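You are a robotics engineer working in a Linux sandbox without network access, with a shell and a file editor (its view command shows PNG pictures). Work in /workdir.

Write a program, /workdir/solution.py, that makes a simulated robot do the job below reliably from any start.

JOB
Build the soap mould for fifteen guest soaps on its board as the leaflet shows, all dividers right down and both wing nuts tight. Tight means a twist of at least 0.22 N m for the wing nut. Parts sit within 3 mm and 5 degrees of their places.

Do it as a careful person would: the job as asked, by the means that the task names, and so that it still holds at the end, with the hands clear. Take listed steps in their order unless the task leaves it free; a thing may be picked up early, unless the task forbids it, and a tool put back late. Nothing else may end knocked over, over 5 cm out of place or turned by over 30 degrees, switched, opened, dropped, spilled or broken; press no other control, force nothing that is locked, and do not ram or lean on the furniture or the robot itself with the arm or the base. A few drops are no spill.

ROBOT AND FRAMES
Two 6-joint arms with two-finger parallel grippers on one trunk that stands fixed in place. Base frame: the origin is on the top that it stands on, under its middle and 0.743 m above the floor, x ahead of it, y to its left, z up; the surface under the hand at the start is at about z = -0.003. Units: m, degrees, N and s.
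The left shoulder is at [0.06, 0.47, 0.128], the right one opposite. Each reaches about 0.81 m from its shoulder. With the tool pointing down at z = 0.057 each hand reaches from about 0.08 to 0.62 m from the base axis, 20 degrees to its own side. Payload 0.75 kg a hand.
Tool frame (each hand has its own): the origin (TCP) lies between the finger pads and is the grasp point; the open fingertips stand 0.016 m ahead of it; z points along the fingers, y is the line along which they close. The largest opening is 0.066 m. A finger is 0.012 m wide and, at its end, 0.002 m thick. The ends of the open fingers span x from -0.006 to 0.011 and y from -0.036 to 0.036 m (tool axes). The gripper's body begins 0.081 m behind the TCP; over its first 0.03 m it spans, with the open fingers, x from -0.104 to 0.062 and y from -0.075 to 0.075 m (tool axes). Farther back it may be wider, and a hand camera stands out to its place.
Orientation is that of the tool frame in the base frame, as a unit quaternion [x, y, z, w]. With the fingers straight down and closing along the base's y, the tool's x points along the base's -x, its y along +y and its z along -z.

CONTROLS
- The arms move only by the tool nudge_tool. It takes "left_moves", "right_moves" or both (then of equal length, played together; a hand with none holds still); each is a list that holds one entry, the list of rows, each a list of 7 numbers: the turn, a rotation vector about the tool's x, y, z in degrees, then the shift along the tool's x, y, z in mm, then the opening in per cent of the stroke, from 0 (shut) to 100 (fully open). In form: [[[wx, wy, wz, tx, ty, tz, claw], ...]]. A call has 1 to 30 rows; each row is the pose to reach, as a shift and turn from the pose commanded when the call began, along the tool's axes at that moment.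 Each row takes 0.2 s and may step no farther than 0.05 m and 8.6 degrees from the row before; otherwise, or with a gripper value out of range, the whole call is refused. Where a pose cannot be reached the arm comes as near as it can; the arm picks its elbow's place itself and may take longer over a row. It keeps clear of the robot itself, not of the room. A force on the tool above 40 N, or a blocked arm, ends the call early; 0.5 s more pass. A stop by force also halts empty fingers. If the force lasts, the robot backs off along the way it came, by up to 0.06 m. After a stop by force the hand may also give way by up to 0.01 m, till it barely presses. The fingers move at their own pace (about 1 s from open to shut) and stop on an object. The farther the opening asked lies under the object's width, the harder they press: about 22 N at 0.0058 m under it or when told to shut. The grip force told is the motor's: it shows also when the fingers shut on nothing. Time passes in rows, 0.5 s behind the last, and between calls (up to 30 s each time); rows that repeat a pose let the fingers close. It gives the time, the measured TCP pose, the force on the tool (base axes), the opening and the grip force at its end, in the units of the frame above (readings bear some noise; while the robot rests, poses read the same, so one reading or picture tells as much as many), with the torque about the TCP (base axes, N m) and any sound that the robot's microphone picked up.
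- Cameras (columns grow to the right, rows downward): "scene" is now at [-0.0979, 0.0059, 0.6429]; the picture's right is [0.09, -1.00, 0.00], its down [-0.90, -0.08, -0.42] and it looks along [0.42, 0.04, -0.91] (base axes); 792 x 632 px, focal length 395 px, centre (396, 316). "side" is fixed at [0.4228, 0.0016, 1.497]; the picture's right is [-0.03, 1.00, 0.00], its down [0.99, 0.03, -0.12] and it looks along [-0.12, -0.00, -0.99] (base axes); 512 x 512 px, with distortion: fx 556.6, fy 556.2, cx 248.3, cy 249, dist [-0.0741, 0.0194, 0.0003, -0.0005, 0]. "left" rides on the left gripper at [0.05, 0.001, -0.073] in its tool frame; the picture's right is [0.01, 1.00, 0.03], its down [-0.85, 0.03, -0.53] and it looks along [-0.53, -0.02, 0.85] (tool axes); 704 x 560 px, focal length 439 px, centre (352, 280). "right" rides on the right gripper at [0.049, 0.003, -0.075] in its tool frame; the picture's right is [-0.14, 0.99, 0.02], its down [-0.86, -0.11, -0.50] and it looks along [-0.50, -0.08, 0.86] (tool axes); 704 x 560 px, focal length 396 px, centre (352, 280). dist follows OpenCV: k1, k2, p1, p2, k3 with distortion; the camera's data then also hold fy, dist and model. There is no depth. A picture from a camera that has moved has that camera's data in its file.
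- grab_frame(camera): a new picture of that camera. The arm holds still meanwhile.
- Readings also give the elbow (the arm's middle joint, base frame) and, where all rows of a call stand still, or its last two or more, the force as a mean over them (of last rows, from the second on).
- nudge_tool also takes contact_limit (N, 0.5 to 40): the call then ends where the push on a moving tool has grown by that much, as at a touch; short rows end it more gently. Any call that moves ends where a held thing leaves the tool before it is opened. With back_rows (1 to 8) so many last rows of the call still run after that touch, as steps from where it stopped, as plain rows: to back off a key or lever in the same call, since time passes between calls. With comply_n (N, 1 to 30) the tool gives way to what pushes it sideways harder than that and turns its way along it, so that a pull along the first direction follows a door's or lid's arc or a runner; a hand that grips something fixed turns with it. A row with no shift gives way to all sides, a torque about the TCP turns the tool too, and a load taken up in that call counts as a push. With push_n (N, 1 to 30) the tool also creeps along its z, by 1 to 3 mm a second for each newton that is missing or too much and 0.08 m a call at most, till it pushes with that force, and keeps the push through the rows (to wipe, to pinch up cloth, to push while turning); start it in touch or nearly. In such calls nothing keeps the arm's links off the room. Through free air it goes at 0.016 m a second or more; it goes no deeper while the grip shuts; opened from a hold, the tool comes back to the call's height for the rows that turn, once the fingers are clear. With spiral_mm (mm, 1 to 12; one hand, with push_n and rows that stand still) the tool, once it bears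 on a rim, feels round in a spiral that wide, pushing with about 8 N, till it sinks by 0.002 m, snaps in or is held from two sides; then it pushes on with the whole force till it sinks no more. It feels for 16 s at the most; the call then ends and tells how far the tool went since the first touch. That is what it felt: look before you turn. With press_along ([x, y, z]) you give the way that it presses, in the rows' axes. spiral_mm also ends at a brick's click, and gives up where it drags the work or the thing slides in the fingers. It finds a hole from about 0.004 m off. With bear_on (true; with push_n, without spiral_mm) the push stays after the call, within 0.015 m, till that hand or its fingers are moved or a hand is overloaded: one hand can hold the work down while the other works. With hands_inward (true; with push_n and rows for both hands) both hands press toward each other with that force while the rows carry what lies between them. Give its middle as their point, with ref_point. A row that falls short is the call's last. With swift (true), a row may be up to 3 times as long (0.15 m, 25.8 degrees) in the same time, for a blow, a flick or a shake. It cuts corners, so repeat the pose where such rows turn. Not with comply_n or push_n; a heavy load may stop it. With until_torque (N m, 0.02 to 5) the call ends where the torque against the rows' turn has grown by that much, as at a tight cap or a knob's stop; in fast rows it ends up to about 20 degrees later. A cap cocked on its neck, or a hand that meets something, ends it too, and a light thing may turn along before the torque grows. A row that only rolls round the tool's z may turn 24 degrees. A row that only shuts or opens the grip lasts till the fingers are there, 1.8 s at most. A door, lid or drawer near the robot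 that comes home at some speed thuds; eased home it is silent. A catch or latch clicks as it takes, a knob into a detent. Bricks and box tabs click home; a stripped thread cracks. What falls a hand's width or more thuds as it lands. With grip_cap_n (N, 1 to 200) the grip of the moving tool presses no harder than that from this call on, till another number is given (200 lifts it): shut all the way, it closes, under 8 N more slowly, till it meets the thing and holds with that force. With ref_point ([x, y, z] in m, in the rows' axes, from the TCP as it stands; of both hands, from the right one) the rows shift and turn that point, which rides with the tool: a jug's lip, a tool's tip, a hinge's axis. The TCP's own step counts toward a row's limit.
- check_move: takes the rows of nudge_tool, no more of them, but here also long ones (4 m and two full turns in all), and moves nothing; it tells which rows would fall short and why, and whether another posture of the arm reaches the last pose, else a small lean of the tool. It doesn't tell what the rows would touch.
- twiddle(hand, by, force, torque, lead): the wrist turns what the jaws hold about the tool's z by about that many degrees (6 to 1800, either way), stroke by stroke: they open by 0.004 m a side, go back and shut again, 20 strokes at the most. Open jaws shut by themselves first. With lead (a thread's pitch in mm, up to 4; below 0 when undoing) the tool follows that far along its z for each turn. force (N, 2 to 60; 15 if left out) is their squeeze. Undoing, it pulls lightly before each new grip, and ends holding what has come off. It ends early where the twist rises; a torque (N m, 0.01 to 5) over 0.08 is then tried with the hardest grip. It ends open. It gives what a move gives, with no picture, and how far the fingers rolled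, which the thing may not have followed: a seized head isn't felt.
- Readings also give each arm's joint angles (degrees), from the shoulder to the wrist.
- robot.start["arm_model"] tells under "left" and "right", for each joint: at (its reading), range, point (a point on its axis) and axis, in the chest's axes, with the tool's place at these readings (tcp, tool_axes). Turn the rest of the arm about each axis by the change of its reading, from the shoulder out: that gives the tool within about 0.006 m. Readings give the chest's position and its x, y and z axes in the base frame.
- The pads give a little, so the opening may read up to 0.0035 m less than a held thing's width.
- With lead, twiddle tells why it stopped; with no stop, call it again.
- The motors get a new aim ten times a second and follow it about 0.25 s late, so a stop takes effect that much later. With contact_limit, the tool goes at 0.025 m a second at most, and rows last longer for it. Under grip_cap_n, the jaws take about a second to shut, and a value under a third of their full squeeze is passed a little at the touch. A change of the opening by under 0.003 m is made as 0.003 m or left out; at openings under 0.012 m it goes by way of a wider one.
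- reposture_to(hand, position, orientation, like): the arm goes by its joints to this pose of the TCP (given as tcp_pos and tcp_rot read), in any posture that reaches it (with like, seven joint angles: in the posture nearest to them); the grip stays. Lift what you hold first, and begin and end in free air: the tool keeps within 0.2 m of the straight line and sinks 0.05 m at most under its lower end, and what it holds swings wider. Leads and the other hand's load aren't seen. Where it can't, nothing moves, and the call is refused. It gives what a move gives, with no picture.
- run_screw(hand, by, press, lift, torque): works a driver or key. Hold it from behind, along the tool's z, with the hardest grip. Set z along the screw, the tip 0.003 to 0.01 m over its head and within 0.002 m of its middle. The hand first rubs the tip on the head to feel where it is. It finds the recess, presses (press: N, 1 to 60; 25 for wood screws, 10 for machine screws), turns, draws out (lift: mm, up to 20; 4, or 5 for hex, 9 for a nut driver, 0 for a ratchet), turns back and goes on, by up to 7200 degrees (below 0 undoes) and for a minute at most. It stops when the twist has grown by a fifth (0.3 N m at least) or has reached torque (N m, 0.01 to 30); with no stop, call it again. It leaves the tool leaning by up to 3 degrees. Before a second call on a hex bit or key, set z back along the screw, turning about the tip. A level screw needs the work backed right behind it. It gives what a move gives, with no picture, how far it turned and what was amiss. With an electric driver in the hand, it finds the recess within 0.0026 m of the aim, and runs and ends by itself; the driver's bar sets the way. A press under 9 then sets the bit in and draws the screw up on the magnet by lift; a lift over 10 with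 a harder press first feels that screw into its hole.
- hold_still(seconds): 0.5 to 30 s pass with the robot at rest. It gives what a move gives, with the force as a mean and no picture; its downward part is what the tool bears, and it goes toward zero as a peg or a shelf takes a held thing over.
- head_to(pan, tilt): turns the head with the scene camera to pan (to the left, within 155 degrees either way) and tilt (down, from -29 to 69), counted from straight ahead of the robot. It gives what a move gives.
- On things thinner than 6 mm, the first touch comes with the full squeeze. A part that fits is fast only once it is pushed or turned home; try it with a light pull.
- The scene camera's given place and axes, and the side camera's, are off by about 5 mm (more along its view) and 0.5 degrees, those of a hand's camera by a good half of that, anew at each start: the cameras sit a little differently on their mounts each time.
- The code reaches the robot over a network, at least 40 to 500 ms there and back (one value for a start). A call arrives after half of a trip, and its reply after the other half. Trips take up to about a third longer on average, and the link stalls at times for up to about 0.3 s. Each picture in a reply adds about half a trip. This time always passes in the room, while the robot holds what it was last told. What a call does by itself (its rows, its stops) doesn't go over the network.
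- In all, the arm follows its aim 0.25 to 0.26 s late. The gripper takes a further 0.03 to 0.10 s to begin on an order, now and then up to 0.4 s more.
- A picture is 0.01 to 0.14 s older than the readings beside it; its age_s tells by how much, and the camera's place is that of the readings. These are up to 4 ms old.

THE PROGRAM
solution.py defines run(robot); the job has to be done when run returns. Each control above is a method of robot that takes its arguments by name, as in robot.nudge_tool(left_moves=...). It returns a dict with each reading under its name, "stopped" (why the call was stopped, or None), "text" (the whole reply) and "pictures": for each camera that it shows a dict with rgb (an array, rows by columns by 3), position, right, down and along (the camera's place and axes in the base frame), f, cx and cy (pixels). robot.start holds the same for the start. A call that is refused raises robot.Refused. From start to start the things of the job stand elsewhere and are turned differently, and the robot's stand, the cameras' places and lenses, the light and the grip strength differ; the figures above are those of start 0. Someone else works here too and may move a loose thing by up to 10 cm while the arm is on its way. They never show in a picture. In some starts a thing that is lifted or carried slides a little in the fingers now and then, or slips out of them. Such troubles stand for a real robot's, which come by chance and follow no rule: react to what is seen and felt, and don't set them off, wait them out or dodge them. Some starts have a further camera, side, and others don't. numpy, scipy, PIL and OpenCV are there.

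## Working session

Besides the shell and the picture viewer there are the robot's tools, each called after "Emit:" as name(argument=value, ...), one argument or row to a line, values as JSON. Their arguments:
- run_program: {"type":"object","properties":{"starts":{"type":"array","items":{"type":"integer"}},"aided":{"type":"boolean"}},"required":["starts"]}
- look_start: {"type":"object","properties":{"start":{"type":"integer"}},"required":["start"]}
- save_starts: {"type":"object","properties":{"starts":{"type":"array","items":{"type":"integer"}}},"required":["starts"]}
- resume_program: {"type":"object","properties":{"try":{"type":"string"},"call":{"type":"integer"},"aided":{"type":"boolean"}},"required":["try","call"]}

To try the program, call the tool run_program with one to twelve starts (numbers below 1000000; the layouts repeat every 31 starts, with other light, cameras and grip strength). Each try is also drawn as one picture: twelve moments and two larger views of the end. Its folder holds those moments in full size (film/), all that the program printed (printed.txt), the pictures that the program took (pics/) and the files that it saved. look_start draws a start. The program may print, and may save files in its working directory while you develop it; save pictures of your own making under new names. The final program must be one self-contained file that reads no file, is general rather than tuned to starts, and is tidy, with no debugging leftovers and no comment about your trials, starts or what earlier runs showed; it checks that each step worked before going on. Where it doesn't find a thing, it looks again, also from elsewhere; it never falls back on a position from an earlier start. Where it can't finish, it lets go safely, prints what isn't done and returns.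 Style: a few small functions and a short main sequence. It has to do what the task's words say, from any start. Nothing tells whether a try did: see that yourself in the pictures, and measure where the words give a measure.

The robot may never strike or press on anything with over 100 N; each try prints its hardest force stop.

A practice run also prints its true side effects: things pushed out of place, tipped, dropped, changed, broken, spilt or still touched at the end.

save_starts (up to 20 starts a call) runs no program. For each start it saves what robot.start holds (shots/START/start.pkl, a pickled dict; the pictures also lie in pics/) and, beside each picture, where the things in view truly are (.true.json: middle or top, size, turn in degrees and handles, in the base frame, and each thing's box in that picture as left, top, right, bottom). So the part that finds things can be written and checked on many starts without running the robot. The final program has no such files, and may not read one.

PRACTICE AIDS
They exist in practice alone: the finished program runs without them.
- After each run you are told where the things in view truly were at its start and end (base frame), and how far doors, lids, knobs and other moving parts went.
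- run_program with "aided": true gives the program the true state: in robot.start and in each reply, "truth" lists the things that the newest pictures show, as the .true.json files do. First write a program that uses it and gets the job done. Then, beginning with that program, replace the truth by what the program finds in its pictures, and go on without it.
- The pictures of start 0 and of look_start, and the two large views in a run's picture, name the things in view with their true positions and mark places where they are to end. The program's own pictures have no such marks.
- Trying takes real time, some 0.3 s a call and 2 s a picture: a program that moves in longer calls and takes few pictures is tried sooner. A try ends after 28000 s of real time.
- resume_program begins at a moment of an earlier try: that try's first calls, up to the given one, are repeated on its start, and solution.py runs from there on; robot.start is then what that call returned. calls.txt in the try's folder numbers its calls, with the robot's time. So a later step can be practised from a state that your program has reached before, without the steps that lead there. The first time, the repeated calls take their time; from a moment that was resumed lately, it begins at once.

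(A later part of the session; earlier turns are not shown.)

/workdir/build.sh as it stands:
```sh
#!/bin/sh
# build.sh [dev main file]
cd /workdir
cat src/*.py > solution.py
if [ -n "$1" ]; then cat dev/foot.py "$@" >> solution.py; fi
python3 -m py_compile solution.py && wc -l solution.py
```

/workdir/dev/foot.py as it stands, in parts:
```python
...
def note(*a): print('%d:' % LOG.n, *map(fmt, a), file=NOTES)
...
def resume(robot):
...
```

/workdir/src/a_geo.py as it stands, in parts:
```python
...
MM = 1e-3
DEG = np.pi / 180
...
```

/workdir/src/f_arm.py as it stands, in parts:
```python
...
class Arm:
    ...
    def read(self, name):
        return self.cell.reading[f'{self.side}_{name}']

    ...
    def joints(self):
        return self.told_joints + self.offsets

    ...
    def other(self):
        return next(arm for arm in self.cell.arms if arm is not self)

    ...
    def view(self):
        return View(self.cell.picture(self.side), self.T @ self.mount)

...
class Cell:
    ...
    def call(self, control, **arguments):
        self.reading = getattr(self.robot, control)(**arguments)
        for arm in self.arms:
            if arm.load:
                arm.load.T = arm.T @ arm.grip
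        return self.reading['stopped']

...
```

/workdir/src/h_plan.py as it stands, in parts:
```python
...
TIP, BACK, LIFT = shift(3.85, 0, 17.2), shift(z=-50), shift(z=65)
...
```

```bash
cd /workdir && cat src/g_look.py src/h_plan.py
```

```text
# ---------------------------------------------------------------- looking

WORK_MIDDLE, WORK_RADIUS = np.array([.25, 0, 0]), .68
STOCK = {LONG_WALL: 2, BAR: 2, END_WALL: 2, LONG_DIVIDER: 2, SHORT_DIVIDER: 4, NUT: 2}


def viewpoints(arm, target, distances, elevations, rolls=(0, 180), aims=(17,)):
    """Postures that show the target aim degrees off the tool's axis, each with its azimuth, elevation and distance."""
    choices = np.array(list(product(range(0, 360, 15), elevations, distances, rolls, aims)), float)
    azimuth, elevation, _, roll, aim = choices.T * DEG
    sight = about(2, azimuth) @ about(1, np.pi / 2 + elevation) @ about(2, roll)
    T = np.tile(np.eye(4), (len(choices), 1, 1))
    T[:, :3, :3] = sight @ about(1, aim)
    T[:, :3, 3] = target - sight[..., 2] * choices[:, 2:3] - T[:, :3, :3] @ arm.mount[:3, 3]
    joints = arm.solve(T)
    reached = np.isfinite(strain(joints)) & (norm((T[:, :3, 3] - arm.shoulder)[:, :2], axis=1) > .18)
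    return joints[reached], choices[reached, :3].T


def find_fixtures(cell, view):
    """Finds the board, which gives the table's height, then the leaflet and the rack with its dividers."""
    poses, _ = Clues(view, []).guesses(BOARD, shift(z=BOARD_HEIGHT), WORK_MIDDLE, .4)
    if not len(poses):
        return False
    board = Body(BOARD, poses[0] @ turn(z=0 if poses[0, 1, 0] > 0 else 180))
    if fit([view], [board], [Group([board], board.T, spread(5, 5, 8, 0, 0, 2))], (), (6, 3, 2))[0][0] < .6:
        return False
    cell.board, cell.mould, cell.table = board, [board], board.T[2, 3] - BOARD_HEIGHT * MM
    upright = [pose((0, 0, cell.table))]
    cell.fixtures = [Body(MAST, upright[0])] + [Body(shape, pose([*arm.shoulder[:2], cell.table]))
                                                for shape in (FOOT_PLATE, PEDESTAL) for arm in cell.arms]
    leaflet, share = Clues(view, cell.things()).find(LEAFLET, upright, board.middle + [.35, 0, 0], .25)
    cell.fixtures += [leaflet] * bool(share > .3)
    rack, share = Clues(view, cell.things()).find(FULL_RACK, upright, WORK_MIDDLE, WORK_RADIUS, tries=12)
    if share < .45:
        return False
    cell.fixtures.append(Body(RACK, rack.T))
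    cell.loose = [Body(shape, rack.T @ shift(0, y, RACK_FLOOR)) for shape, y in RACK_SLOTS]
    return True


def rests(cell, shape, fallen=False):
    """The ways in which a part stands on the table, or lies there once it has fallen."""
    rolls = (0, 90, 117) if shape is NUT else (0, 90, 180, 270) if fallen else (0,)
    if shape.size[1] < 5 * MM:
        rolls = (90,) * fallen
    return [pose((0, 0, cell.table - apply(turn(x=roll), shape.points)[:, 2].min()), turn(x=roll)) for roll in rolls]


def take_stock(cell, view, shapes, near=WORK_MIDDLE, radius=WORK_RADIUS, fallen=False):
    """Adds the parts that this view shows and that are not known yet."""
    for shape in shapes:
        while sum(body.shape is shape for body in cell.things()) < STOCK[shape]:
            clues = Clues(view, cell.things() + cell.hands() + cell.ghosts)
            body, share = clues.find(shape, rests(cell, shape, fallen), near, radius)
            if share < .75:
                break
            cell.loose.append(body)


def fit_mount(arm, views):
    """Finds how the camera sits on the hand from the outline of the fingers, which all its pictures share."""
    light = tones(np.max([view.rgb for view in views], axis=0))[..., 0]
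    view, pair = copy(views[0]), fingers(np.eye(4), arm.opening)
    view.T = arm.mount
    dark = light < np.median(light[outline(view, pair)]) + .7
    group = Group([view], arm.mount, spread(2, 2, 3, .15, .15, .15))
    view.rgb = cv2.GaussianBlur(np.float32(np.where(dark[..., None], [30] * 3, [150] * 3)), (0, 0), 1)
    fit([view], pair, [group], (), (30, 16, 8))
    view.rgb = np.mean([view.rgb for view in views], axis=0)
    fit([view], pair, [group], (), (4, 2))
    arm.mount = view.T


def fit_offsets(arm, views, readings):
    """Finds the errors of the joints' readings and of the shoulder's place that explain where the camera was."""
    def misses(errors):
        cameras = forward(arm.told_shoulder + errors[6:], np.array(readings) + errors[:6]) @ arm.mount
        gaps = [gap(T, view.T) / spread(1, 1, 1.5, .15, .15, .15) for T, view in zip(cameras, views)]
        return np.r_[np.ravel(gaps), errors[:6] / (3 * DEG), errors[6:] / (10 * MM)]
    errors = least_squares(misses, np.zeros(9), loss='soft_l1', f_scale=2).x
    arm.usual_offsets = arm.offsets = errors[:6]
    arm.shoulder = arm.told_shoulder + errors[6:]


def calibrate(arm):
    """Looks at the board from postures far apart to learn where the hand truly is."""
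    board, views, readings = arm.cell.board, [], []
    postures, _ = viewpoints(arm, board.T[:3, 3], (.26, .32, .38), (40, 55, 70, 85), (0, 90, 180, 270))
    tips = forward(arm.shoulder, postures)[:, :3, 3]
    postures = postures[(strain(postures) < .15) & (tips[:, 2] > .16) & (tips[:, 0] < board.T[0, 3] + .08) & (tips[:, 0] > .16)]
    novelty = 1 / (1 + norm(postures - np.median(postures, axis=0), axis=1)) + 99
    for _ in range(14):
        joints = postures[novelty.argmax()]
        novelty = np.minimum(novelty, norm((postures - joints) * [1, 1, 1, .5, 1, .3], axis=1))
        if arm.room(joints) < AMPLE:
            continue
        arm.travel(joints)
        view = arm.view()
        for T in Clues(view, []).guesses(BOARD, board.T, board.T[:3, 3], .09)[0][:1]:
            view.T = board.T @ turn(z=0 if T[1, 0] > 0 else 180) @ inv(T) @ view.T
        share, count = fit([view], [board], [Group([view], board.T, spread(10, 10, 20, 4, 4, 3))], arm.bodies()[:2], (28, 18, 10, 5, 2))
        if share[0] > .7 and count[0] > 150:
            views.append(view)
            readings.append(arm.told_joints)
            fit_offsets(arm, views, readings)
        if len(views) == 7:
            break
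    if len(views) < 3:
        raise Trouble(f'the {arm.side} camera does not make out the board')
    fit_mount(arm, views)
    fit_offsets(arm, views, readings)


def levelled(cell, T):
    """A nut's pose without its lean: a lying one may rest on a wing, but the fingers have to close level."""
    rest = max(rests(cell, NUT), key=lambda rest: rest[2, :3] @ T[2, :3])
    R, pads = T[:3, :3] @ rest[:3, :3].T, shift(z=12)
    return pose((T @ pads)[:3, 3], about(2, np.arctan2(R[1, 0] - R[0, 1], R[0, 0] + R[1, 1])) @ rest[:3, :3]) @ inv(pads)


def best_fit(arm, view, part, poses):
    """Fits a loose part to a close view, starting from each of these poses. Tells whether it is there."""
    reach, outcomes = max(4, round(3 * MM / view.pixel(part.middle))), [(0, None)]
    for trial in (Body(part.shape, T) for T in poses):
        groups = [Group([trial], pose(trial.middle), spread(3, 3, 2, .3, .3, 4 if part.shape is NUT else 1.5))]
        groups += [Group([trial], trial.T, spread(0, 0, 0, .5, 0, 4))] * (part.shape is NUT)
        share, count = fit([view], [trial], groups, arm.cell.things(part) + arm.bodies()[:2], (reach, 4, 2))
        outcomes.append((share[0] * (count[0] > 15) - 2 * norm(trial.middle - part.middle), trial.T))
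    share, T = max(outcomes, key=lambda outcome: outcome[0])
    if share < .75: note('best_fit', share)
    best_fit.dbg = share, T
    if share > .6:
        part.T = levelled(arm.cell, T) if part.shape is NUT else T
    return share > .6


def nearby(part, flip):
    """Poses round about a part's own, with the part turned end for end by flip degrees."""
    level = pose(part.middle, about(2, np.arctan2(part.T[1, 0], part.T[0, 0])))
    shifts = np.array([shift(x, y) for x in np.arange(-32, 33, 2) for y in np.arange(-12, 13, 1.5)])
    turns = np.array([turn(z=k * 1.5 * MM / part.shape.radius / DEG) for k in range(-3, 4)])
    return (level @ shifts[:, None] @ turns @ inv(level) @ part.T @ turn(z=flip)).reshape(-1, 4, 4)


def relocate(arm, view, part):
    """Finds a loose part again close to where it was, and which way round it is. Tells whether it is there."""
    clues = Clues(view, arm.bodies()[:2])
    if part.shape is NUT:
        ways = rests(arm.cell, NUT)
        guesses = [clues.guesses(NUT, rest, part.middle, .025)[0] for rest in (*ways, ways[1] @ turn(z=16), ways[1] @ turn(z=-16))]
        return best_fit(arm, view, part, [poses[k] for poses in guesses for k in unlike(NUT, poses, 4)])
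    poses = [clues.rank(part.shape, nearby(part, flip), 1.5 * MM / view.pixel(part.middle))[0][0] for flip in (0, 180)]
    return best_fit(arm, view, part, [T @ turn(z=flip) for T in poses for flip in (0, 180)])


def go_and_see(arm, postures, costs):
    """Takes a picture from the cheapest of these postures that is free."""
    for k in np.argsort(costs)[:150]:
        if arm.room(postures[k]) > 20 * MM:
            arm.travel(postures[k], None if arm.load else OPEN)
            return arm.view()
    raise Trouble(f'the {arm.side} hand has no place to look from')


def inspect(arm, part):
    """Looks at a loose part from close by and from its side. Tells whether it is there."""
    distance = .17 + part.shape.size[0] / 4
    postures, (azimuth, elevation, distance) = viewpoints(arm, part.middle, (distance, distance + .04), (55, 70, 85))
    tips = forward(arm.shoulder, postures)[:, :3, 3]
    lengthwise = abs(np.cos(azimuth * DEG) * part.T[0, 0] + np.sin(azimuth * DEG) * part.T[1, 0])
    costs = (strain(postures) + lengthwise * (part.shape is not NUT) + elevation / 60 + 10 * distance
             + 9 * (tips[:, 0] > max(.42, part.middle[0])))
    return relocate(arm, go_and_see(arm, postures, costs), part)


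# ---------------------------------------------------------------- choosing grasps

TIP, BACK, LIFT = shift(3.85, 0, 17.2), shift(z=-50), shift(z=65)


class Grasps:
    """Ways to hold a part: the tool's pose in its frame, the least and most opening (mm) and what speaks against it."""

    def __init__(self, ways):
        self.poses, self.widths, self.costs = map(np.array, zip(*ways))

    def apart(self):
        """Which pairs of grasps leave room between the two hands."""
        points = np.vstack([apply(b.T, np.vstack(b.shape.corners)) for b in fingers(np.eye(4), 40) + [Body(HAND, np.eye(4))]])
        ways = unit(np.array([way for way in product((-2, -1, 0, 1, 2), repeat=3) if way[0]], float))
        extent = spots_of(self.poses, np.r_[points, apply(BACK, points)]) @ ways.T
        return np.array([(low - extent.max(1)).max(1) > 15 * MM for low in extent.min(1)])


def grasps_across(shape):
    """The ways to hold a long part across its thickness or its height."""
    length = shape.size[0] / MM
    for roll in (0, 90, 180, 270):
        width, height = shape.size[[2, 1] if roll % 180 else [1, 2]] / MM
        depth = 10.5 if shape is BAR and not roll else min(22, height - .5)
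        for x, tilt, flip in product(np.arange(-4, 5) * (10 if length < 150 else 11), range(-60, 61, 15), (0, 180)):
            tip = shift(x, 0, height / 2 - depth + 5 * abs(np.sin(tilt * DEG))) @ turn(y=180 + tilt) @ turn(z=flip)
            cost = (tilt / 45) ** 2 + (x * np.prod(shape.size) / 4e-3) ** 2 + abs(x) / 100
            yield pose(shape.middle) @ turn(x=roll) @ tip @ inv(TIP), (width - 2.2, width + 2), cost


class Place:
    """Where a part belongs on the board, and over how many millimetres it slides into that place."""

    def __init__(self, name, shape, T, slide, flips=(0,)):
        self.name, self.shape, self.slide = name, shape, slide
        self.poses = [T @ turn(z=flip) for flip in flips]


def effort(arm, tools, above=LIFT):
    """How awkward it is to take or leave a part with the tool at these poses; infinite if the hand meets the table."""
    costs = np.max([strain(arm.solve(T)) for T in (tools, tools @ BACK, above @ tools)], axis=0)
    lowest = (tools[..., 2, :3] @ np.vstack(HAND.corners).T).min(-1) + tools[..., 2, 3]
    return np.where((lowest > arm.cell.table + 8 * MM) & (tools[..., 2, 2] < -.45), costs, np.inf)


def access(arm, part, grasps, T, above=LIFT, spare=14):
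    """What each grasp costs with the part at T and above it; infinite where the hand, opened by spare mm, can't be."""
    sunk = arm.cell.table - apply(T, part.shape.points)[:, 2].min()
    tools = pose((0, 0, sunk * (sunk > -3.5 * MM))) @ T @ grasps.poses
    joints, costs = arm.solve(tools), effort(arm, tools, above)
    others = arm.cell.things(part)
    for k in np.flatnonzero(np.isfinite(costs)):
        bodies = arm.bodies(joints[k], min(OPEN, grasps.widths[k, 1] + spare))
        room = min(clearance(bodies[:2], others), clearance(bodies[2:], others) - 6 * MM) / MM
        costs[k] += 2 / (1 + room) if room > 0 and arm.allowed(joints[k]) else np.inf
    return costs


def meetings(cell, shape):
    """Poses in the air above the board at which a part can change hands."""
    cube = Rotation.create_group('O').as_matrix()
    turns = np.vstack([cube, about(2, np.pi / 4) @ cube, about(1, np.pi / 4) @ cube])
    return np.array([pose((.26, y, .22), R) @ pose(-shape.middle) for y in (-.08, 0, .08) for R in turns])


def plan(cell, part, place):
    """The steps that bring a part to its place: each is an arm, its grasp, the width held and where it takes the part."""
    grasps, goals = Grasps(grasps_across(part.shape)), [cell.board.T @ T for T in place.poses]
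    hover = shift(z=place.slide + 20)
    picks = np.array([access(arm, part, grasps, part.T) for arm in cell.arms])
    puts = np.array([[access(arm, part, grasps, T, hover, 4) for T in goals] for arm in cell.arms])
    stages = [puts.min(1) + grasps.costs]  # the cost of holding the part so, with 0, 1, 2 changes of hands ahead
    if (picks + stages[0]).min() > 4:
        spots, apart = meetings(cell, part.shape), np.where(grasps.apart(), 0, np.inf)
        holds = np.array([strain(arm.solve(spots[:, None] @ grasps.poses)) + strain(arm.solve(spots[:, None] @ grasps.poses @ BACK))
                          + (1 - spots[:, None, 2, 2]) / 2 for arm in cell.arms]) / 2
        holds[:, (spots[:, None] @ grasps.poses)[..., 2, 2] > .1] = np.inf
        while len(stages) < 2 + np.isinf(picks + stages).all():
            stages.append(np.array([np.min([giver + (apart + taker + stages[-1][1 - a]).min(1)
                                            for giver, taker in zip(holds[a], holds[1 - a])], axis=0) for a in (0, 1)]) + grasps.costs + 1)
    totals = picks + stages
    if np.isinf(totals.min()):
        raise Trouble(f'no hand can bring the {place.name} to its place')
    changes, a, k = np.unravel_index(totals.argmin(), totals.shape)
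    steps = []
    for stage in stages[:changes][::-1]:
        costs = holds[a][:, k, None] + holds[1 - a] + stage[1 - a] + apart[k]
        spot, then = np.unravel_index(costs.argmin(), costs.shape)
        steps.append((cell.arms[a], grasps.poses[k], grasps.widths[k], spots[spot]))
        a, k = 1 - a, then
    plan.cost = totals.min()
    return steps + [(cell.arms[a], grasps.poses[k], grasps.widths[k], goals[puts[a, :, k].argmin()])]


PLACES = ([Place('long wall', LONG_WALL, turn(z=side) @ shift(y=-66), 22) for side in (0, 180)]
          + [Place('end wall', END_WALL, turn(z=side) @ shift(y=-112), 45) for side in (90, 270)]
          + [Place('long divider', LONG_DIVIDER, shift(y=y), 45, (0, 180)) for y in LANES]
          + [Place('short divider', SHORT_DIVIDER, shift(x=x) @ turn(z=90), 52, (0, 180)) for x in CROSSINGS[::-1]]
          + [Place('clamp bar', BAR, shift(x, 0, 36) @ turn(z=90), 28, (0, 180)) for x in STUDS]
          + [Place('wing nut', NUT, shift(x, 0, 57), 16) for x in STUDS])
```

```bash
cd /workdir && cat src/i_move.py src/j_nuts.py
```

```text
# ---------------------------------------------------------------- taking and fitting parts

def still_there(arm, part):
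    """Takes a last look at a loose part from just above it."""
    before = part.T
    if part.shape is not NUT:
        return best_fit(arm, arm.view(), part, [shift(*step) @ before for step in 4 * np.r_[np.eye(4, 3), -np.eye(3)]])
    found = relocate(arm, arm.view(), part)
    if part.T[2, 2] > .9 and part.T[:3, 0] @ before[:3, 0] < 0:
        part.T = part.T @ turn(z=180)
    return found and norm(gap(before, part.T)[3:]) < 20 * DEG


def take(arm, part, grasp, width):
    """Grips a part that lies there or that the other hand holds."""
    giver, expected = arm.other, part.middle
    arm.travel(arm.solve(part.T @ grasp @ BACK), OPEN)
    if giver.load is part:
        regrip(giver, arm.view())
    elif not still_there(arm, part):
        raise Trouble('the part is no longer where it was')
    under = part.points[:, 2].min() - min(finger.points[:, 2].min() for finger in fingers(part.T @ grasp, 0))
    tool = pose((0, 0, max(0, under - 1.5 * MM) * (giver.load is not part))) @ part.T @ grasp
    arm.line(tool @ shift(z=-28), claw=min(OPEN, width[1] + 14))
    arm.creep(tool)
    arm.set_claw(0)
    note('held', arm.opening, arm.read('grip_force'), 'look', (part.middle - expected) / MM, 'at', sh(gap(tool, arm.T))[:3])
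    if not width[0] < arm.opening < width[1]:
        raise Trouble('the fingers did not close on the part')
    arm.load, arm.grip = part, inv(arm.T) @ part.T
    arm.grip[1, 3] -= apply(arm.grip, part.shape.middle)[1]
    if giver.load is part:
        let_go(giver, 16)
    else:
        arm.line(LIFT @ arm.T, .012)


def let_go(arm, spare):
    arm.load = None
    arm.set_claw(min(OPEN, arm.opening + spare))
    arm.line(arm.T @ BACK, .012)


def looseness(part):
    """How far a held part may be off its supposed place in the fingers."""
    return spread(2, 1, 2, 3, 2, 3) if part.shape is NUT else spread(3, 1, 3, 1, 3, 1)


def regrip(arm, view):
    """Finds out from a picture how the part sits in the fingers, even if it has slid."""
    part, pads = arm.load, arm.T @ TIP
    slides = np.array([shift(x, 0, z) for x in np.arange(-15, 16, 1.5) for z in np.arange(-9, 16, 1.5)])
    tilts = np.array([turn(y=angle) for angle in np.arange(-15, 15.1, 1.5 * MM / part.shape.radius / DEG)])
    poses = (pads @ slides[:, None] @ tilts @ inv(pads) @ part.T).reshape(-1, 4, 4)
    hands = arm.cell.hands()
    trials = [part.T, Clues(view, hands).rank(part.shape, poses, 2 * MM / view.pixel(part.middle))[0][0]]
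    outcomes = []
    for trial in (Body(part.shape, T) for T in trials):
        share, count = fit([view], [trial], [Group([trial], pads, looseness(part))], arm.cell.things(part) + hands, (8, 4, 2))
        outcomes.append((share[0], trial.T))
    share, T = max(outcomes, key=lambda outcome: outcome[0])
    g = sh(gap(np.eye(4), inv(pads) @ T @ inv(part.T) @ pads))
    if abs(g).max() > 2.5 or share < .7: note('regrip', [o[0] for o in outcomes], g)
    if share < .5:
        raise Trouble('the part is not seen in the fingers')
    part.T, arm.grip = T, inv(arm.T) @ T


def watch(arm, T, shape):
    """Brings the free hand's camera to where it has a part at T in full sight, from the side and above."""
    distances = .17 + shape.size[0] / 5 + np.array([0, .04, .08])
    postures, (azimuth, elevation, distance) = viewpoints(arm, T[:3, 3], distances, (25, 35, 45), (0, 150, 180, 210), (14, 22, 30))
    aside = np.arcsin(np.clip(abs(np.cos(azimuth * DEG) * T[0, 1] + np.sin(azimuth * DEG) * T[1, 1]), 0, 1)) / DEG
    tools, lens = forward(arm.shoulder, postures), View(arm.cell.first[arm.side], arm.mount)
    sight = cv2.distanceTransform(np.uint8(np.pad(~outline(lens, fingers(np.eye(4), OPEN)), 1)), cv2.DIST_L2, 3)
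    corners = apply(T, box(-.5, .5, 0, 0, -.02, .025) * [shape.size[0], 0, 1])
    hidden = (sample(sight, lens.project(spots_of(inv(tools), corners))[0]) < 20).mean(1)
    costs = strain(postures) + abs(aside - 55) / 40 + abs(elevation - 35) / 30 + 8 * hidden + 10 * distance + 9 * (tools[:, 0, 3] > .42)
    k = costs.argmin(); note('watch', aside[k], elevation[k], distance[k], hidden[k])
    return go_and_see(arm, postures, costs)


def gauge(arm, side=None):
    """Fits this hand's camera, and the other's if it watches, to the mould, and the held part to their pictures."""
    cell, part, own = arm.cell, arm.load, arm.view()
    hands, views = cell.hands(), [own, side] if side else [own]
    for body, place in zip(cell.mould[1:], PLACES):
        body.T = cell.board.T @ place.poses[0]
    cameras = [Group([own, part], arm.T, spread(1.5, 1.5, 1.5, .2, .2, .2)), Group([side], part.T, spread(2, 2, 2, .3, .3, .3))][:len(views)]
    fit(views[-1:], cell.mould, cameras[-1:], hands + [part], (8, 3))
    arm.seen_at(own)
    regrip(arm, views[-1])
    groups = [Group([part], arm.T @ TIP, looseness(part)), *cameras]
    groups += [Group([body], body.T, spread(.4, .4, .1, .2, .05, 2 if body.shape is BAR else .1)) for body in cell.mould[1:]]
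    gauge.dbg = fit(views, [part] + cell.mould, groups, hands, (10, 5, 2))[0]
    for hand, view in zip((arm, arm.other), views):
        hand.seen_at(view)
    arm.grip = inv(arm.T) @ part.T


def sink(arm, millimetres):
    """The turn of the shoulder that lowers the hand by so much."""
    return np.array([0, millimetres * MM / norm((arm.T[:3, 3] - arm.shoulder)[:2]), 0, 0, 0, 0])


def align(arm, entry):
    """Holds the part just above where lowering the arm from the shoulder takes it to the entry pose."""
    goal = arm.solve(entry @ inv(arm.grip)) - sink(arm, 7)
    levers = np.array([HAND_LENGTH, HAND_LENGTH, arm.load.shape.size[0] / 2])
    for k in range(12):
        if abs(arm.joints - goal).max() > DEG or ends(arm.load, entry)[:, 2].min() < 3:
            arm.drive([goal - sink(arm, 4), goal])
        *moved, now = forward(arm.shoulder, arm.joints + 1e-4 * np.eye(7, 6)[[1, 3, 4, 5, 6]]) @ arm.grip
        slopes = np.array([gap(now, T) / 1e-4 for T in moved]).T
        change = np.linalg.solve(slopes[[0, 1, 2, 5]], gap(now, entry)[[0, 1, 2, 5]])[1:]
        off = abs(change) * levers > (.18 + .025 * k) * MM
        if not off.any():
            break
        arm.dither(arm.joints + np.r_[0, 0, 0, change * off], np.r_[0, 0, 0, off])
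    align.k = k


def ends(part, T):
    """How far, in mm and in its axes, the part's two lower ends are from where they would be at T."""
    points = np.outer([-.5, .5], part.shape.size * [1, 0, 0])
    return (apply(inv(T) @ part.T, points) - points) / MM


def ease(arm, goal, swing):
    """Goes to these joint angles while the wrist wiggles the hand every way, by swing degrees."""
    ways = np.sign((goal - arm.joints).round(5)) * [1, 1, 1, 0, 0, 0]
    wiggle = swing * DEG * np.sin(np.outer([*range(14), 0, 0], [0, 0, 0, 1.57, 1.05, 2.3]))
    path = [*np.linspace(arm.joints, goal, 10), *[goal] * 6]
    arm.send([arm.command(joints, ways) + aside for joints, aside in zip(path, wiggle)])


def enter(arm, entry):
    """Sets both ends of the held part a few millimetres into their guides. Tells whether the cameras see them in."""
    align(arm, entry)
    e0 = ends(arm.load, entry)
    arm.drive(np.linspace(arm.joints, arm.joints + sink(arm, ends(arm.load, entry)[:, 2].mean() + 5), 6)[1:])
    for swing in (.5, .8, 0):
        gauge(arm, arm.other.view())
        e = ends(arm.load, entry)
        note('  ENTER', 'ok' if e[:, 2].max() < -2 else 'NO', 'k%d' % align.k, 'h', e0[:, 2], 'seen', e[0, 0], e[:, 1], e[:, 2])
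        if e[:, 2].max() < -2:
            return True
        if swing:
            ease(arm, arm.solve(entry @ shift(np.clip(e[0, 2] - e[1, 2], -3, 3) / 2, 0, -6) @ inv(arm.grip)), swing)
    return False


def push_home(arm, goal):
    """Slides the part down its guides in stages, a wall along their outer side. Tells whether it has come right down."""
    outward, hitches = 2.5 if arm.load.shape in (LONG_WALL, END_WALL) else 0, 0
    height = ends(arm.load, goal)[:, 2].max()
    while height > 1.2 and hitches < 4:
        aim = height - 14 - 2 * hitches if height > 12 else -8 - 8 * hitches
        ease(arm, arm.solve(goal @ shift(0, -outward, aim) @ inv(arm.grip)), .3 + .15 * hitches)
        gauge(arm, arm.other.view())
        before, height = height, ends(arm.load, goal)[:, 2].max()
        hitches += height > before - 5 or aim < 0
        if hitches: note('down', aim, ends(arm.load, goal).T, arm.read('force')[2])
    return height <= 1.2


def insert(arm, place, goal):
    cell, part = arm.cell, arm.load
    above = shift(z=place.slide)
    arm.travel(arm.solve(shift(z=20) @ above @ goal @ inv(arm.grip)))
    gauge(arm, watch(arm.other, above @ goal, part.shape))
    for k in range(8):
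        align(arm, above @ seat(cell, part.shape, goal))
        gauge(arm, arm.other.view())
        if enter(arm, above @ seat(cell, part.shape, goal)) and push_home(arm, seat(cell, part.shape, goal)):
            break
        arm.line(shift(z=10 - ends(part, above @ goal)[:, 2].min()) @ arm.T, .005)
    else:
        raise Trouble(f'the {place.name} does not go in')
    arm.drive([arm.joints])
    let_go(arm, 8)
    cell.loose.remove(part)
    cell.mould.append(part)
    part.T = goal


def seat(cell, shape, goal):
    """A part's place, shifted by as much as the parts that guide its ends are off theirs."""
    host, span = {END_WALL: (LONG_WALL, 59), LONG_DIVIDER: (END_WALL, 108), SHORT_DIVIDER: (LONG_DIVIDER, 19.5)}.get(shape, (None, 0))
    if not host:
        return goal
    misses = []
    for end in apply(goal, np.array([[-span, 0, 45], [span, 0, 45]]) * MM):
        body = min((b for b in cell.mould if b.shape is host), key=lambda b: norm(b.middle - end))
        proper = min((cell.board.T @ T for place in PLACES if place.shape is host for T in place.poses), key=lambda T: norm(T - body.T))
        misses.append((apply(body.T @ inv(proper), end) - end) @ goal[:3, :3] / MM)
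    x, y, _ = np.mean(misses, axis=0)
    return goal @ shift(x, y) @ turn(z=(misses[1][1] - misses[0][1]) / max(2 * span, 110) / DEG)


def fetch(cell, place):
    goal = cell.board.T @ place.poses[0]
    part = min((b for b in cell.loose if b.shape is place.shape), key=lambda b: norm(b.middle - goal[:3, 3]))
    arm = plan(cell, part, place)[0][0]
    arm.other.park()
    arm.offsets = arm.usual_offsets
    if not inspect(arm, part):
        raise Trouble(f'the {place.name} is not where it was')
    steps = plan(cell, part, place)
    note('PLAN', place.name, [(a.side, (g @ TIP)[0, 3].round(3), round(np.arcsin(g[0, 2]) / DEG)) for a, g, _, _ in steps])
    steps[0][0].other.park()
    for arm, grasp, width, T in steps:
        take(arm, part, grasp, width)
        if T is not steps[-1][3]:
            arm.travel(arm.solve(T @ grasp))
    arm.other.park()
    insert(arm, place, T)


# ---------------------------------------------------------------- the wing nuts

def pinches(tilts):
    """The ways to hold a nut by the tips of its wings, with the tool so many degrees off its axis."""
    for tilt, flip in product(tilts, (90, 270)):
        pads = shift(z=14) @ turn(x=180 + tilt) @ turn(z=flip)
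        yield pads @ (shift(z=6.5) @ inv(TIP) if tilt else shift(z=-6.5)), (32.8 if tilt else 30, 38), abs(abs(tilt) - 45) / 60


def grabs():
    """The ways to get hold of a lying nut anyhow, just to move it."""
    for heading, lean, flip in product(range(0, 360, 15), (15, 40), (0, 180)):
        pads = shift(z=12) @ turn(x=-90) @ turn(z=heading) @ turn(y=180 + lean) @ turn(z=flip)
        yield pads @ shift(z=6) @ inv(TIP), (7, 38), 2 * abs(np.sin(2 * heading * DEG)) + abs(np.cos(heading * DEG)) / 2


def free_spots(cell, part, rest):
    """Poses, turned every way, in which the part would rest on the table well clear of everything and of the shoulders."""
    spots = [shift(x, y) for x in range(120, 401, 40) for y in range(-400, 401, 40) if np.hypot(x - 60, abs(y) - 470) > 280]
    spots = [spot for spot in spots if clearance([Body(part.shape, spot @ rest)], cell.things(part)) >= AMPLE]
    return np.array([spot @ turn(z=yaw) @ rest for spot in spots for yaw in range(0, 360, 30)])


def best_move(cell, part, grasps, spots, takers):
    """The easiest step that takes a part to one of these spots; None if there is none.

    One of the takers, each an arm with its grasps and their further costs, has to get at the part there.
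    """
    least, move, far = np.inf, None, 2 * norm(spots[:, :3, 3] - part.middle, axis=1)
    onward = np.min([effort(taker, spots[:, None] @ ways.poses) + costs for taker, ways, costs in takers], axis=(0, 2))
    for arm in cell.arms:
        picks = access(arm, part, grasps, part.T) + grasps.costs
        rough = (effort(arm, spots[:, None] @ grasps.poses[picks < np.inf]) + picks[picks < np.inf]).min(1, initial=np.inf) + onward + far
        for k in np.argsort(rough)[:150]:
            if rough[k] + .3 < least:
                totals = picks + access(arm, part, grasps, spots[k]) + far[k]
                totals += np.min([access(taker, part, ways, spots[k]) + costs for taker, ways, costs in takers])
                if totals.min() < least:
                    least, move = totals.min(), (arm, grasps.poses[totals.argmin()], grasps.widths[totals.argmin()], spots[k])
    return move


def plan_nut(cell, nut, place):
    """The nut's next step: on to its stud if it stands ready, else to stand ready, else to lie handier."""
    goal, from_above, slanting = cell.board.T @ place.poses[0], Grasps(pinches([0])), Grasps(pinches(range(-60, 61, 15)))
    arm = min(cell.arms, key=lambda arm: norm(arm.shoulder - goal[:3, 3]))
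    picks = access(arm, nut, from_above, nut.T)
    if picks.min() < 3:
        return arm, from_above.poses[picks.argmin()], from_above.widths[0], goal
    standing, lying = (free_spots(cell, nut, rest) for rest in rests(cell, NUT)[:2])
    righters = [(a, slanting, effort(a, standing[:, None] @ slanting.poses).min(0) + slanting.costs) for a in cell.arms]
    move = (best_move(cell, nut, slanting, standing, [(arm, from_above, 0)])
            or best_move(cell, nut, slanting, standing @ turn(x=15), [(arm, from_above, 0)])
            or best_move(cell, nut, Grasps(grabs()), lying, righters))
    if not move:
        raise Trouble('no hand can get at the wing nut')
    return move


def put_down(arm, T):
    """Sets the held part on the table."""
    arm.travel(arm.solve(shift(z=30) @ T @ inv(arm.grip)))
    arm.view()
    arm.creep(shift(z=-2) @ T @ inv(arm.grip))
    arm.load.T = T
    let_go(arm, 16)
```

```bash
cd /workdir && cat dev/foot.py dev/m3.py dev/m5.py dev/m7.py dev/res.py dev/sub.py dev/v.py dev/p1.py dev/tr.py dev/cl.py; cat runs/024_start0/notes.txt | tail -40
```

```text
# ---- dev
import pickle, time, traceback
np.set_printoptions(precision=2, suppress=True, linewidth=220)
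NOTES = open('notes.txt', 'w', buffering=1)
def fmt(x):
    if isinstance(x, (list, tuple, np.ndarray)): return '[' + ' '.join(map(fmt, x)) + ']'
    if isinstance(x, (float, np.floating)): return ('%.2f' % x if abs(x) < 1 else '%.1f' % x).replace('0.', '.', int(abs(x) < 1))
    return str(x)
def note(*a): print('%d:' % LOG.n, *map(fmt, a), file=NOTES)
def sh(g): return np.r_[g[:3] / MM, g[3:] / DEG].round(2)
class Log:
    def __init__(s, robot):
        s.r = robot; s.start = robot.start; s.Refused = robot.Refused; s.log = []; s.n = 0; s.truth = robot.start.get('truth')
        s.add('start', {}, robot.start)
    def add(s, name, kw, r):
        d = dict(r); d['pictures'] = {k: {a: b for a, b in v.items() if a != 'rgb'} for k, v in r['pictures'].items()}
        s.log.append(dict(name=name, kw=kw, r=d))
    def __getattr__(s, name):
        def f(**kw):
            for e in s.log[::-1]:
                if e['name'] != 'grab_frame': break
                e['after'] = state()
            r = getattr(s.r, name)(**kw); s.add(name, kw, r); s.n += 1
            if name == 'grab_frame': s.truth = r.get('truth'); s.log[-1]['state'] = state()
            if r.get('stopped'): note('STOPPED', r['stopped'])
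            return r
        return f
SHAPES = {k: v for k, v in list(globals().items()) if isinstance(v, Shape)}
def name_of(b): return next(k for k, v in SHAPES.items() if v is b.shape)
def state():
    c = CELL
    d = dict(table=c.table, **{k: [(name_of(b), b.T.copy()) for b in getattr(c, k)] for k in ('mould', 'loose', 'fixtures')})
    d['arms'] = [{k: (c.loose.index(v) if v in c.loose else None) if k == 'load' else copy(v) for k, v in vars(a).items() if k != 'cell'} for a in c.arms]
    return d
_init = Cell.__init__
def init(self, robot):
    global CELL
    CELL = self; _init(self, robot)
Cell.__init__ = init
_drive = Arm.drive
def drive(self, path, *a, **k):
    b = self.told_joints
    _drive(self, path, *a, **k)
    LOG.log[-1]['drive'] = dict(side=self.side, before=b, path=np.array(path) - self.offsets, sent=self.sent, after=self.told_joints, k=k)
Arm.drive = drive
_run = globals().get('run')
def run(robot):
    global LOG
    LOG = Log(robot); t = time.time()
    try: globals().get('main', _run)(LOG)
    except Exception: note(traceback.format_exc()[-500:]); print(traceback.format_exc().splitlines()[-1])
    finally:
        LOG.log[-1]['end'] = state(); note('wall', round(time.time() - t), 'cpu', round(time.process_time()), 'clock', CELL.reading['clock'])
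        pickle.dump(LOG.log, open('log.pkl', 'wb'))
def resume(robot):
    import base64, zlib
    first, last, st, n = pickle.loads(zlib.decompress(base64.b64decode(STATE)))
    robot.start = first; robot.n = n; robot.log = [dict(name='start', r=first)] + [dict(name='none', r=dict(last, pictures={}))] * n
    c = Cell(robot); c.first = {k: dict(v, rgb=np.zeros((560, 704, 3), np.uint8)) for k, v in c.first.items()}; c.reading = last; c.table = st['table']
    for k in ('mould', 'loose', 'fixtures'): setattr(c, k, [Body(SHAPES[a], T) for a, T in st[k]])
    c.board = c.mould[0]
    for a, d in zip(c.arms, st['arms']):
        vars(a).update(d); a.load = None if d['load'] is None else c.loose[d['load']]
    return c
def main(robot):
    cell = Cell(robot)
    for arm in cell.arms: arm.park()
    view = cell.overview()
    find_fixtures(cell, view); take_stock(cell, view, STOCK)
    for arm in cell.arms: calibrate(arm); arm.park()
    cell.picture('scene'); note('READY')
    for place in PLACES[:12]:
        fetch(cell, place); cell.picture('scene'); note('READY')
def main(robot):
    cell = resume(robot)
    place = PLACES[12]
    nut = [b for b in cell.loose if b.shape is NUT][1]
    for k in range(4):
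        arm = min(cell.arms, key=lambda arm: norm(arm.shoulder - nut.middle))
        arm.other.park(); arm.offsets = arm.usual_offsets
        ok = inspect(arm, nut)
        note('inspect', ok, nut.middle / MM, nut.T[:3, 2], [(t['centre'], t['yaw'], t['tilt']) for t in robot.truth if t['name'] == 'wing nut'])
        t = time.time(); arm, grasp, width, T = plan_nut(cell, nut, place)
        note('plan', time.time() - t, arm.side, grasp[:3, 2], width, T[:3, 3] / MM, T[:3, 2])
        arm.other.park()
        take(arm, nut, grasp, width)
        if T[2, 3] > .03: break
        put_down(arm, T)
    top = shift(z=16) @ T
    goals = np.array([arm.solve(shift(z=12) @ top @ turn(z=a) @ inv(arm.grip)) for a in range(360)])
    arm.travel(goals[abs(goals[:, 5] + 160 * DEG).argmin()])
    watch(arm.other, top, NUT); arm.view(); note('READY')
def show(arm, top, tag):
    gauge(arm); n = arm.load; r = inv(top) @ n.T
    note(tag, 'nut', r[:3, 3] / MM, 'tilt', r[:2, 2] / DEG, 'grip', arm.grip[:3, 3] / MM, arm.grip[:2, 2] / DEG, 'F', arm.read('force'), 'M', arm.read('moment')[2], 'op', arm.opening, 'sh', gauge.dbg[0], [(t['centre'][2] * 1e3, t['tilt']) for t in LOG.truth if t['name'] == 'wing nut'])
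def main(robot):
    cell = resume(robot); arm = cell.arms[1]
    top = shift(z=16) @ cell.board.T @ PLACES[12].poses[0]
    show(arm, top, 'hover')
    entry = pose(top[:3, 3], levelled(cell, arm.load.T))
    for k in range(2):
        align(arm, entry); show(arm, top, 'aligned')
    arm.drive(np.linspace(arm.joints, arm.joints + sink(arm, ends(arm.load, entry)[:, 2].mean() + 4), 6)[1:])
    show(arm, top, 'down'); arm.other.view(); note('READY')
    for k in range(4):
        arm.send([arm.sent + [0, 0, 0, 0, 0, 80 * DEG]] * 3)
        show(arm, top, 'turn')
    arm.other.view()
    note(cell.reading['text'][-300:])
"""res.py run_start n : writes dev/state.py for resuming after call n (a grab_frame)"""
import sys,glob,pickle,base64,zlib
a=sys.argv[1];n=int(sys.argv[2])
d=glob.glob('/workdir/runs/%03d_start%s'%(int(a.split('_')[0]),a.split('_')[1]))[0];log=pickle.load(open(d+'/log.pkl','rb'))
last=next(e['r'] for e in log[n::-1] if 'left_tcp_pos' in e['r'])
st=log[n].get('after' if len(sys.argv)>3 else 'state')
open('/workdir/dev/state.py','w').write('STATE = %r\n'%base64.b64encode(zlib.compress(pickle.dumps((log[0]['r'],last,st,n)))))
def sub(f,a,b,n=1):
    f='/workdir/src/'+f+'.py' if '/' not in f else f
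    s=open(f).read();assert s.count(a)>=1,(f,a);open(f,'w').write(s.replace(a,b) if n==0 else s.replace(a,b,n))
def fun(f,name,new):
    """replace top-level def/class"""
    import re
    f='/workdir/src/'+f+'.py';s=open(f).read()
    m=re.search(r'^(def|class) %s\b.*?(?=^\S|\Z)'%name,s,re.S|re.M);assert m,name
    open(f,'w').write(s[:m.start()]+(new.strip('\n')+'\n\n\n' if new else '')+s[m.end():])
def meth(f,name,new):
    import re
    f='/workdir/src/'+f+'.py';s=open(f).read()
    m=re.search(r'^    def %s\b.*?\n\n(?=    \S|\n|\S|\Z)'%name,s,re.S|re.M);assert m,name
    open(f,'w').write(s[:m.start()]+(new.strip('\n')+'\n\n' if new else '')+s[m.end():])
"""v.py run n... : pictures at calls n with the model as known at the next picture (+) or then"""
from eng import *
if os.path.exists("/workdir/tmp/m.png"): os.remove("/workdir/tmp/m.png")
ims=[];S=float(os.environ.get('S',1))
for a in sys.argv[1:]:
    if '_' in a: d=glob.glob('/workdir/runs/%03d_start%s'%(int(a.split('_')[0]),a.split('_')[1]))[0];log=getlog(d);continue
    n=int(a.rstrip('+-'))
    while log[n]['name']!='grab_frame': n-=1
    p=getpic(d,log,n);c=restore(log,n,'after' if a[-1]=='+' else 'state')
    arm=next((x for x in c.arms if x.side==p['cam']),None)
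    v=View(p,arm.T@arm.mount if arm else camera_pose(p))
    im=p['rgb'][...,::-1].copy() if a[-1]=='-' else draw(v,c.mould+c.loose,c.hands(),s=1,gam=.8)
    cv2.putText(im,str(n),(5,20),0,.7,(0,255,255),2);ims.append(cv2.resize(im,None,fx=S,fy=S,interpolation=cv2.INTER_AREA))
mont(ims,min(len(ims),int(os.environ.get('C',2))),'/workdir/tmp/m.png')
from eng import *
from multiprocessing import Pool
BO=pickle.load(open('/workdir/tmp/boards2.pkl','rb'))
def world(i):
    r=pickle.load(open(f'/workdir/shots/{i}/start.pkl','rb'));c=Cell(Fake(r))
    B=BO[i];B=B@turn(z=0 if B[1,0]>0 else 180)
    seen={}
    for f in glob.glob(f'/workdir/shots/{i}/pics/*.true.json'):
        for t in json.load(open(f))['things']: seen[(t['name'],tuple(np.round(t['centre'],3)))]=t
    c.table=min(t['centre'][2] for t in seen.values() if t['name']=='long wall')-.0225
    c.board=Body(BOARD,pose([*B[:2,3],c.table+.017],about(2,np.arctan2(B[1,0],B[0,0]))));c.mould=[c.board]
    c.fixtures=[Body(MAST,pose((0,0,c.table)))]+[Body(PEDESTAL,pose([*a.shoulder[:2],c.table])) for a in c.arms]
    for t in seen.values():
        if t['name'] in SP:
            s=SP[t['name']];c.loose.append(Body(s,pose(t['centre'])@turn(z=t['yaw']+(90 if s is BAR else 180))@turn(x=90 if s is NUT and t.get('tilt',90)>45 else 0)@pose(-s.middle)))
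        if t['name']=='leaflet': c.fixtures.append(Body(LEAFLET,pose(t['centre'])@turn(z=t['yaw'])@pose(-LEAFLET.middle)))
        if 'jar' in t['name']: c.fixtures.append(Body(Shape([(UNSEEN,rod(0,0,38,-56,57))]),pose(t['centre'])))
    D=[b for b in c.loose if b.shape in (LONG_DIVIDER,SHORT_DIVIDER)]
    c.fixtures.append(Body(RACK,pose([*np.mean([b.middle for b in D],0)[:2],c.table],D[0].T)))
    return c
def gs(T):
    t=T@TIP;return '%d/%d%s'%(round(t[0,3]/MM),round(np.arcsin(t[0,2])/DEG),'' if abs(t[1,1])>.5 and t[2,2]<0 else 'E')
def job(i):
    c=world(i);L=[];t0=time.time()
    for p in PLACES[:12]:
        g=c.board.T@p.poses[0]
        part=min([b for b in c.loose if b.shape is p.shape],key=lambda b:norm(b.middle-g[:3,3]))
        try:
            st=plan(c,part,p);L.append('>'.join(a.side[0].upper()+gs(T) for a,T,w,_ in st)+('(%.0f)'%plan.cost)*int(plan.cost>2.5))
        except Trouble: L.append('NONE')
        c.loose.remove(part);part.T=g;c.mould.append(part)
    return '%d: '%i+' '.join(L)+' t%d'%(time.time()-t0)
if __name__=='__main__':
    for l in Pool(2).imap(job,[int(a) for a in sys.argv[1:]] or range(31)): print(l,flush=True)
"""tr.py run side n0 n1: tip trace"""
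from eng import *
a=sys.argv[1];d=glob.glob('/workdir/runs/%03d_start%s'%(int(a.split('_')[0]),a.split('_')[1]))[0];log=getlog(d)
n0,n1=int(sys.argv[3]),int(sys.argv[4])
for n in range(n0,min(n1+1,len(log))):
    if log[n]['name'] in('grab_frame','check_move'): print(n,log[n]['name'],log[n]['kw'].get('camera',''));continue
    m=max(k for k in range(n) if 'after' in log[k] or 'state' in log[k])
    c=restore(log,m,'after' if 'after' in log[m] else 'state');arm=c.arms[sys.argv[2]=='r'];c.reading=log[n]['r']
    print(n,log[n]['name'][:5],'tip',((arm.T@TIP)[:3,3]/MM).round(1),'F',arm.read('force'),'M',arm.read('moment')[2],'op',round(arm.opening,1),'lag',((log[n]['drive']['path'][-1]-arm.told_joints)/DEG).round(1) if 'drive' in log[n] and log[n]['drive']['side']==arm.side else '')
print('table',c.table,'q',(arm.joints/DEG).round())
"""cl.py run n0 n1: least modelled clearance per call"""
from eng import *
a=sys.argv[1];d=glob.glob('/workdir/runs/%03d_start%s'%(int(a.split('_')[0]),a.split('_')[1]))[0];log=getlog(d)
for n in range(int(sys.argv[2]),int(sys.argv[3])+1):
    if 'drive' not in log[n]: continue
    D=log[n]['drive'];m=max(k for k in range(n) if 'after' in log[k] or 'state' in log[k])
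    c=restore(log,m,'after' if 'after' in log[m] else 'state');arm=c.arms[D['side']=='right'];c.reading=log[n]['r']
    r=min((clearance([b],[o]),name_of(b),name_of(o),k) for k,q in enumerate(D['path']) for b in arm.bodies(q+arm.offsets) for o in c.things() if o.shape is not NUT)
    if r[0]<.029: print(n,D['side'],round(r[0]/MM),*r[1:],len(D['path']),(D['path'][r[3]]/DEG).round())
810: hover nut [-1.2 1.4 13.4] tilt [2.3 1.1] grip [.76 .33 20.9] [-.01 -2.4] F [-9.9 -11.7 -4.5] M -.07 op 34.6 sh .77 [[3.0 90] [107.0 0]]
814: aligned nut [-.24 .40 6.1] tilt [-2.6 .59] grip [-.08 .44 22.7] [-1.1 -1.2] F [-3.3 -2.2 -2.7] M -.07 op 34.6 sh .74 [[3.0 90] [102.0 3]]
820: aligned nut [.23 -.27 4.3] tilt [-1.9 .11] grip [.09 .33 22.6] [-1.5 -.39] F [.90 2.0 -.70] M -.05 op 34.6 sh .74 [[3.0 90] [100.0 2]]
822: down nut [-.01 .55 -1.5] tilt [-.65 -.65] grip [-.21 .39 22.8] [-.95 -.81] F [-4.8 -7.1 4.9] M -.08 op 34.6 sh .75 [[3.0 90] [95.0 2]]
823: READY
825: turn nut [-1.00 .08 -1.5] tilt [1.1 -4.6] grip [.50 .40 21.0] [.66 -2.7] F [-.90 -1.9 3.9] M .13 op 34.6 sh .79 [[3.0 90] [92.0 4]]
827: turn nut [-.77 1.0 -4.5] tilt [.11 -4.3] grip [.87 -.19 21.5] [-1.9 -1.2] F [1.6 1.9 3.6] M .02 op 34.6 sh .71 [[3.0 90] [90.0 3]]
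829: turn nut [.26 1.3 -4.3] tilt [-3.8 -1.9] grip [1.0 .46 20.7] [-.98 -3.1] F [-.60 -.50 2.1] M .13 op 34.6 sh .78 [[3.0 90] [90.0 3]]
831: turn nut [.43 .18 -2.9] tilt [-.14 1.7] grip [1.6 .34 19.8] [-.82 -3.7] F [-7.7 -11.2 -2.8] M -.02 op 34.6 sh .78 [[3.0 90] [90.0 2]]
832: : 21.5
right_joint angles: [52.5, 13.9, 0.0, 96.1, 8.0, 71.5, 152.8]
right_elbow: [0.1388, -0.3671, 0.405]
right joints allow a turn about the tool's z of: [20.0, -320.0]
chest position: [0.0, 0.0001, 0.1279]
chest axes: [[1.0, 0.0, 0.0], [0.0, 1.0, 0.0], [0.0, 0.0, 1.0]]
head pan, tilt: [0.1, 64.1]
832: wall 52 cpu 7 clock 2038.0
```

```bash
cd /workdir && cat > dev/m8.py <<'EOF'
def tr(): return [(t['centre'][2] * 1e3, t['yaw'], t['tilt']) for t in LOG.truth if t['name'] in ('wing nut', 'clamp bar') and t['centre'][2] > .03]
def main(robot):
    cell = resume(robot); arm = cell.arms[1]
    for k in range(5):
        cell.call('twiddle', hand='right', by=720, force=15, lead=1.25, torque=.3)
        if k in (0, 4): note(cell.reading['text'][:400])
        arm.other.view()
        note(cell.reading['clock'], (arm.T @ TIP)[:3, 3] / MM, arm.joints[5] / DEG, arm.opening, arm.read('force'), arm.read('moment')[2], tr(), [l for l in cell.reading['text'].splitlines() if 'roll' in l])
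EOF
python3 dev/res.py 24_0 832 && ./build.sh dev/state.py dev/m8.py
```

```text
1416 solution.py
```

Emit:
resume_program(
  try="024_start0",
  call=832,
  aided=true,
)

```text
start 0: the program ran to its end; ended at 2263 s after 10 calls; force stops 0; side effects: mould nut1 is still touched; picture: runs/025_start0/film.png
truly, at the start (base frame, m): long wall middle [0.265, 0.217, 0.019], turned -2.0 degrees; end wall middle [0.42, 0.001, 0.019], turned 78.0 degrees; long wall middle [0.339, 0.278, 0.019], turned 10.0 degrees; end wall middle [0.413, -0.164, 0.019], turned 31.0 degrees; long divider middle [0.316, -0.226, 0.027], turned 1.0 degrees; long divider middle [0.316, -0.262, 0.027], turned 1.0 degrees; short divider middle [0.317, -0.298, 0.027], turned 1.0 degrees; short divider middle [0.318, -0.334, 0.027], turned 1.0 degrees; short divider middle [0.318, -0.37, 0.027], turned 1.0 degrees; short divider middle [0.319, -0.406, 0.027], turned 1.0 degrees; clamp bar middle [0.364, 0.357, 0.007], turned 95.0 degrees; clamp bar middle [0.308, 0.469, 0.007], turned 76.0 degrees; wing nut middle [0.111, 0.342, 0.003], turned -139.0 degrees; wing nut middle [0.186, 0.316, 0.003], turned 96.0 degrees; leaflet middle [0.618, 0.03, 0.129], turned -85.0 degrees; cornflower jar middle [0.603, -0.378, 0.053], turned -115.0 degrees
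truly, at the end (base frame, m): long wall middle [0.352, 0.0, 0.035], turned -89.0 degrees; end wall middle [0.285, 0.111, 0.035], turned 1.0 degrees; long wall middle [0.22, -0.003, 0.035], turned 91.0 degrees; end wall middle [0.289, -0.114, 0.035], turned -179.0 degrees; long divider middle [0.306, 0.0, 0.039], turned 91.0 degrees; long divider middle [0.267, -0.001, 0.039], turned -89.0 degrees; short divider middle [0.285, 0.064, 0.039], turned 0.0 degrees; short divider middle [0.286, 0.021, 0.039], turned 1.0 degrees; short divider middle [0.287, -0.022, 0.039], turned 1.0 degrees; short divider middle [0.288, -0.065, 0.039], turned 1.0 degrees; clamp bar middle [0.288, -0.13, 0.059], turned 86.0 degrees; clamp bar middle [0.308, 0.469, 0.007], turned 76.0 degrees; wing nut middle [0.111, 0.342, 0.003], turned -139.0 degrees; wing nut middle [0.289, -0.129, 0.086], turned 70.0 degrees; leaflet middle [0.618, 0.03, 0.129], turned -85.0 degrees; cornflower jar middle [0.603, -0.378, 0.053], turned -115.0 degrees
```

```bash
cd /workdir && cat runs/025_start0/notes.txt
```

```text
833: STOPPED the arm has no room for the strokes
833: clock: 2063.4
left_tcp_pos: [0.2241, -0.0558, 0.1079]
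left_tcp_rot: [0.738, -0.417, 0.527, 0.055]
left_force: [0.2, -0.9, 3.7]
left_moment: [0.01, -0.08, 0.36]
left_opening: 0.0655
left_grip_force: 0.1
left_joint angles: [87.6, 25.1, 0.0, 101.5, -88.2, 45.3, -86.8]
left_elbow: [0.068, 0.289, 0.374]
right_tcp_pos: [0.2865, -0.1323, 0.1045]
right_tcp_rot: [0.874, 0.48, -0.042, -0.058]
right_force: [
834: 2063.4 [288.1 -126.0 90.8] 177.2 32.8 [-5.5 -5.8 -.50] .30 [[59.0 88.0 0] [86.0 167.0 0]] [fingers rolled: 3.0]
835: STOPPED the grip shut on nothing
836: 2120.4 [284.9 -123.7 78.6] 126.4 12.2 [-4.6 -4.5 -.50] -.02 [[59.0 89.0 0] [86.0 129.0 0]] [fingers rolled: 1.0]
838: 2216.7 [283.9 -122.3 78.8] 177.2 65.9 [-1.3 -2.1 3.5] .52 [[59.0 86.0 0] [86.0 78.0 0]] [fingers rolled: 36.0]
839: STOPPED the arm has no room for the strokes
840: 2242.8 [286.5 -125.9 77.1] 157.6 13.0 [-.20 -.20 .20] -.02 [[59.0 86.0 0] [86.0 70.0 0]] [fingers rolled: 33.0]
841: STOPPED the arm has no room for the strokes
841: clock: 2262.8
left_tcp_pos: [0.2241, -0.0561, 0.1085]
left_tcp_rot: [0.738, -0.416, 0.528, 0.056]
left_force: [1.4, 0.6, 0.7]
left_moment: [-0.03, 0.19, -0.26]
left_opening: 0.0655
left_grip_force: 0.1
left_joint angles: [87.6, 25.1, 0.0, 101.5, -88.5, 45.3, -86.4]
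left_elbow: [0.068, 0.289, 0.374]
right_tcp_pos: [0.2866, -0.1314, 0.0915]
right_tcp_rot: [0.877, 0.472, -0.067, -0.059]
right_force: 
842: 2262.8 [287.3 -126.0 77.1] 177.2 12.2 [-2.5 -4.7 -.10] .39 [[59.0 86.0 0] [86.0 70.0 0]] [fingers rolled: 3.0]
842: wall 226 cpu 1 clock 2262.8
```

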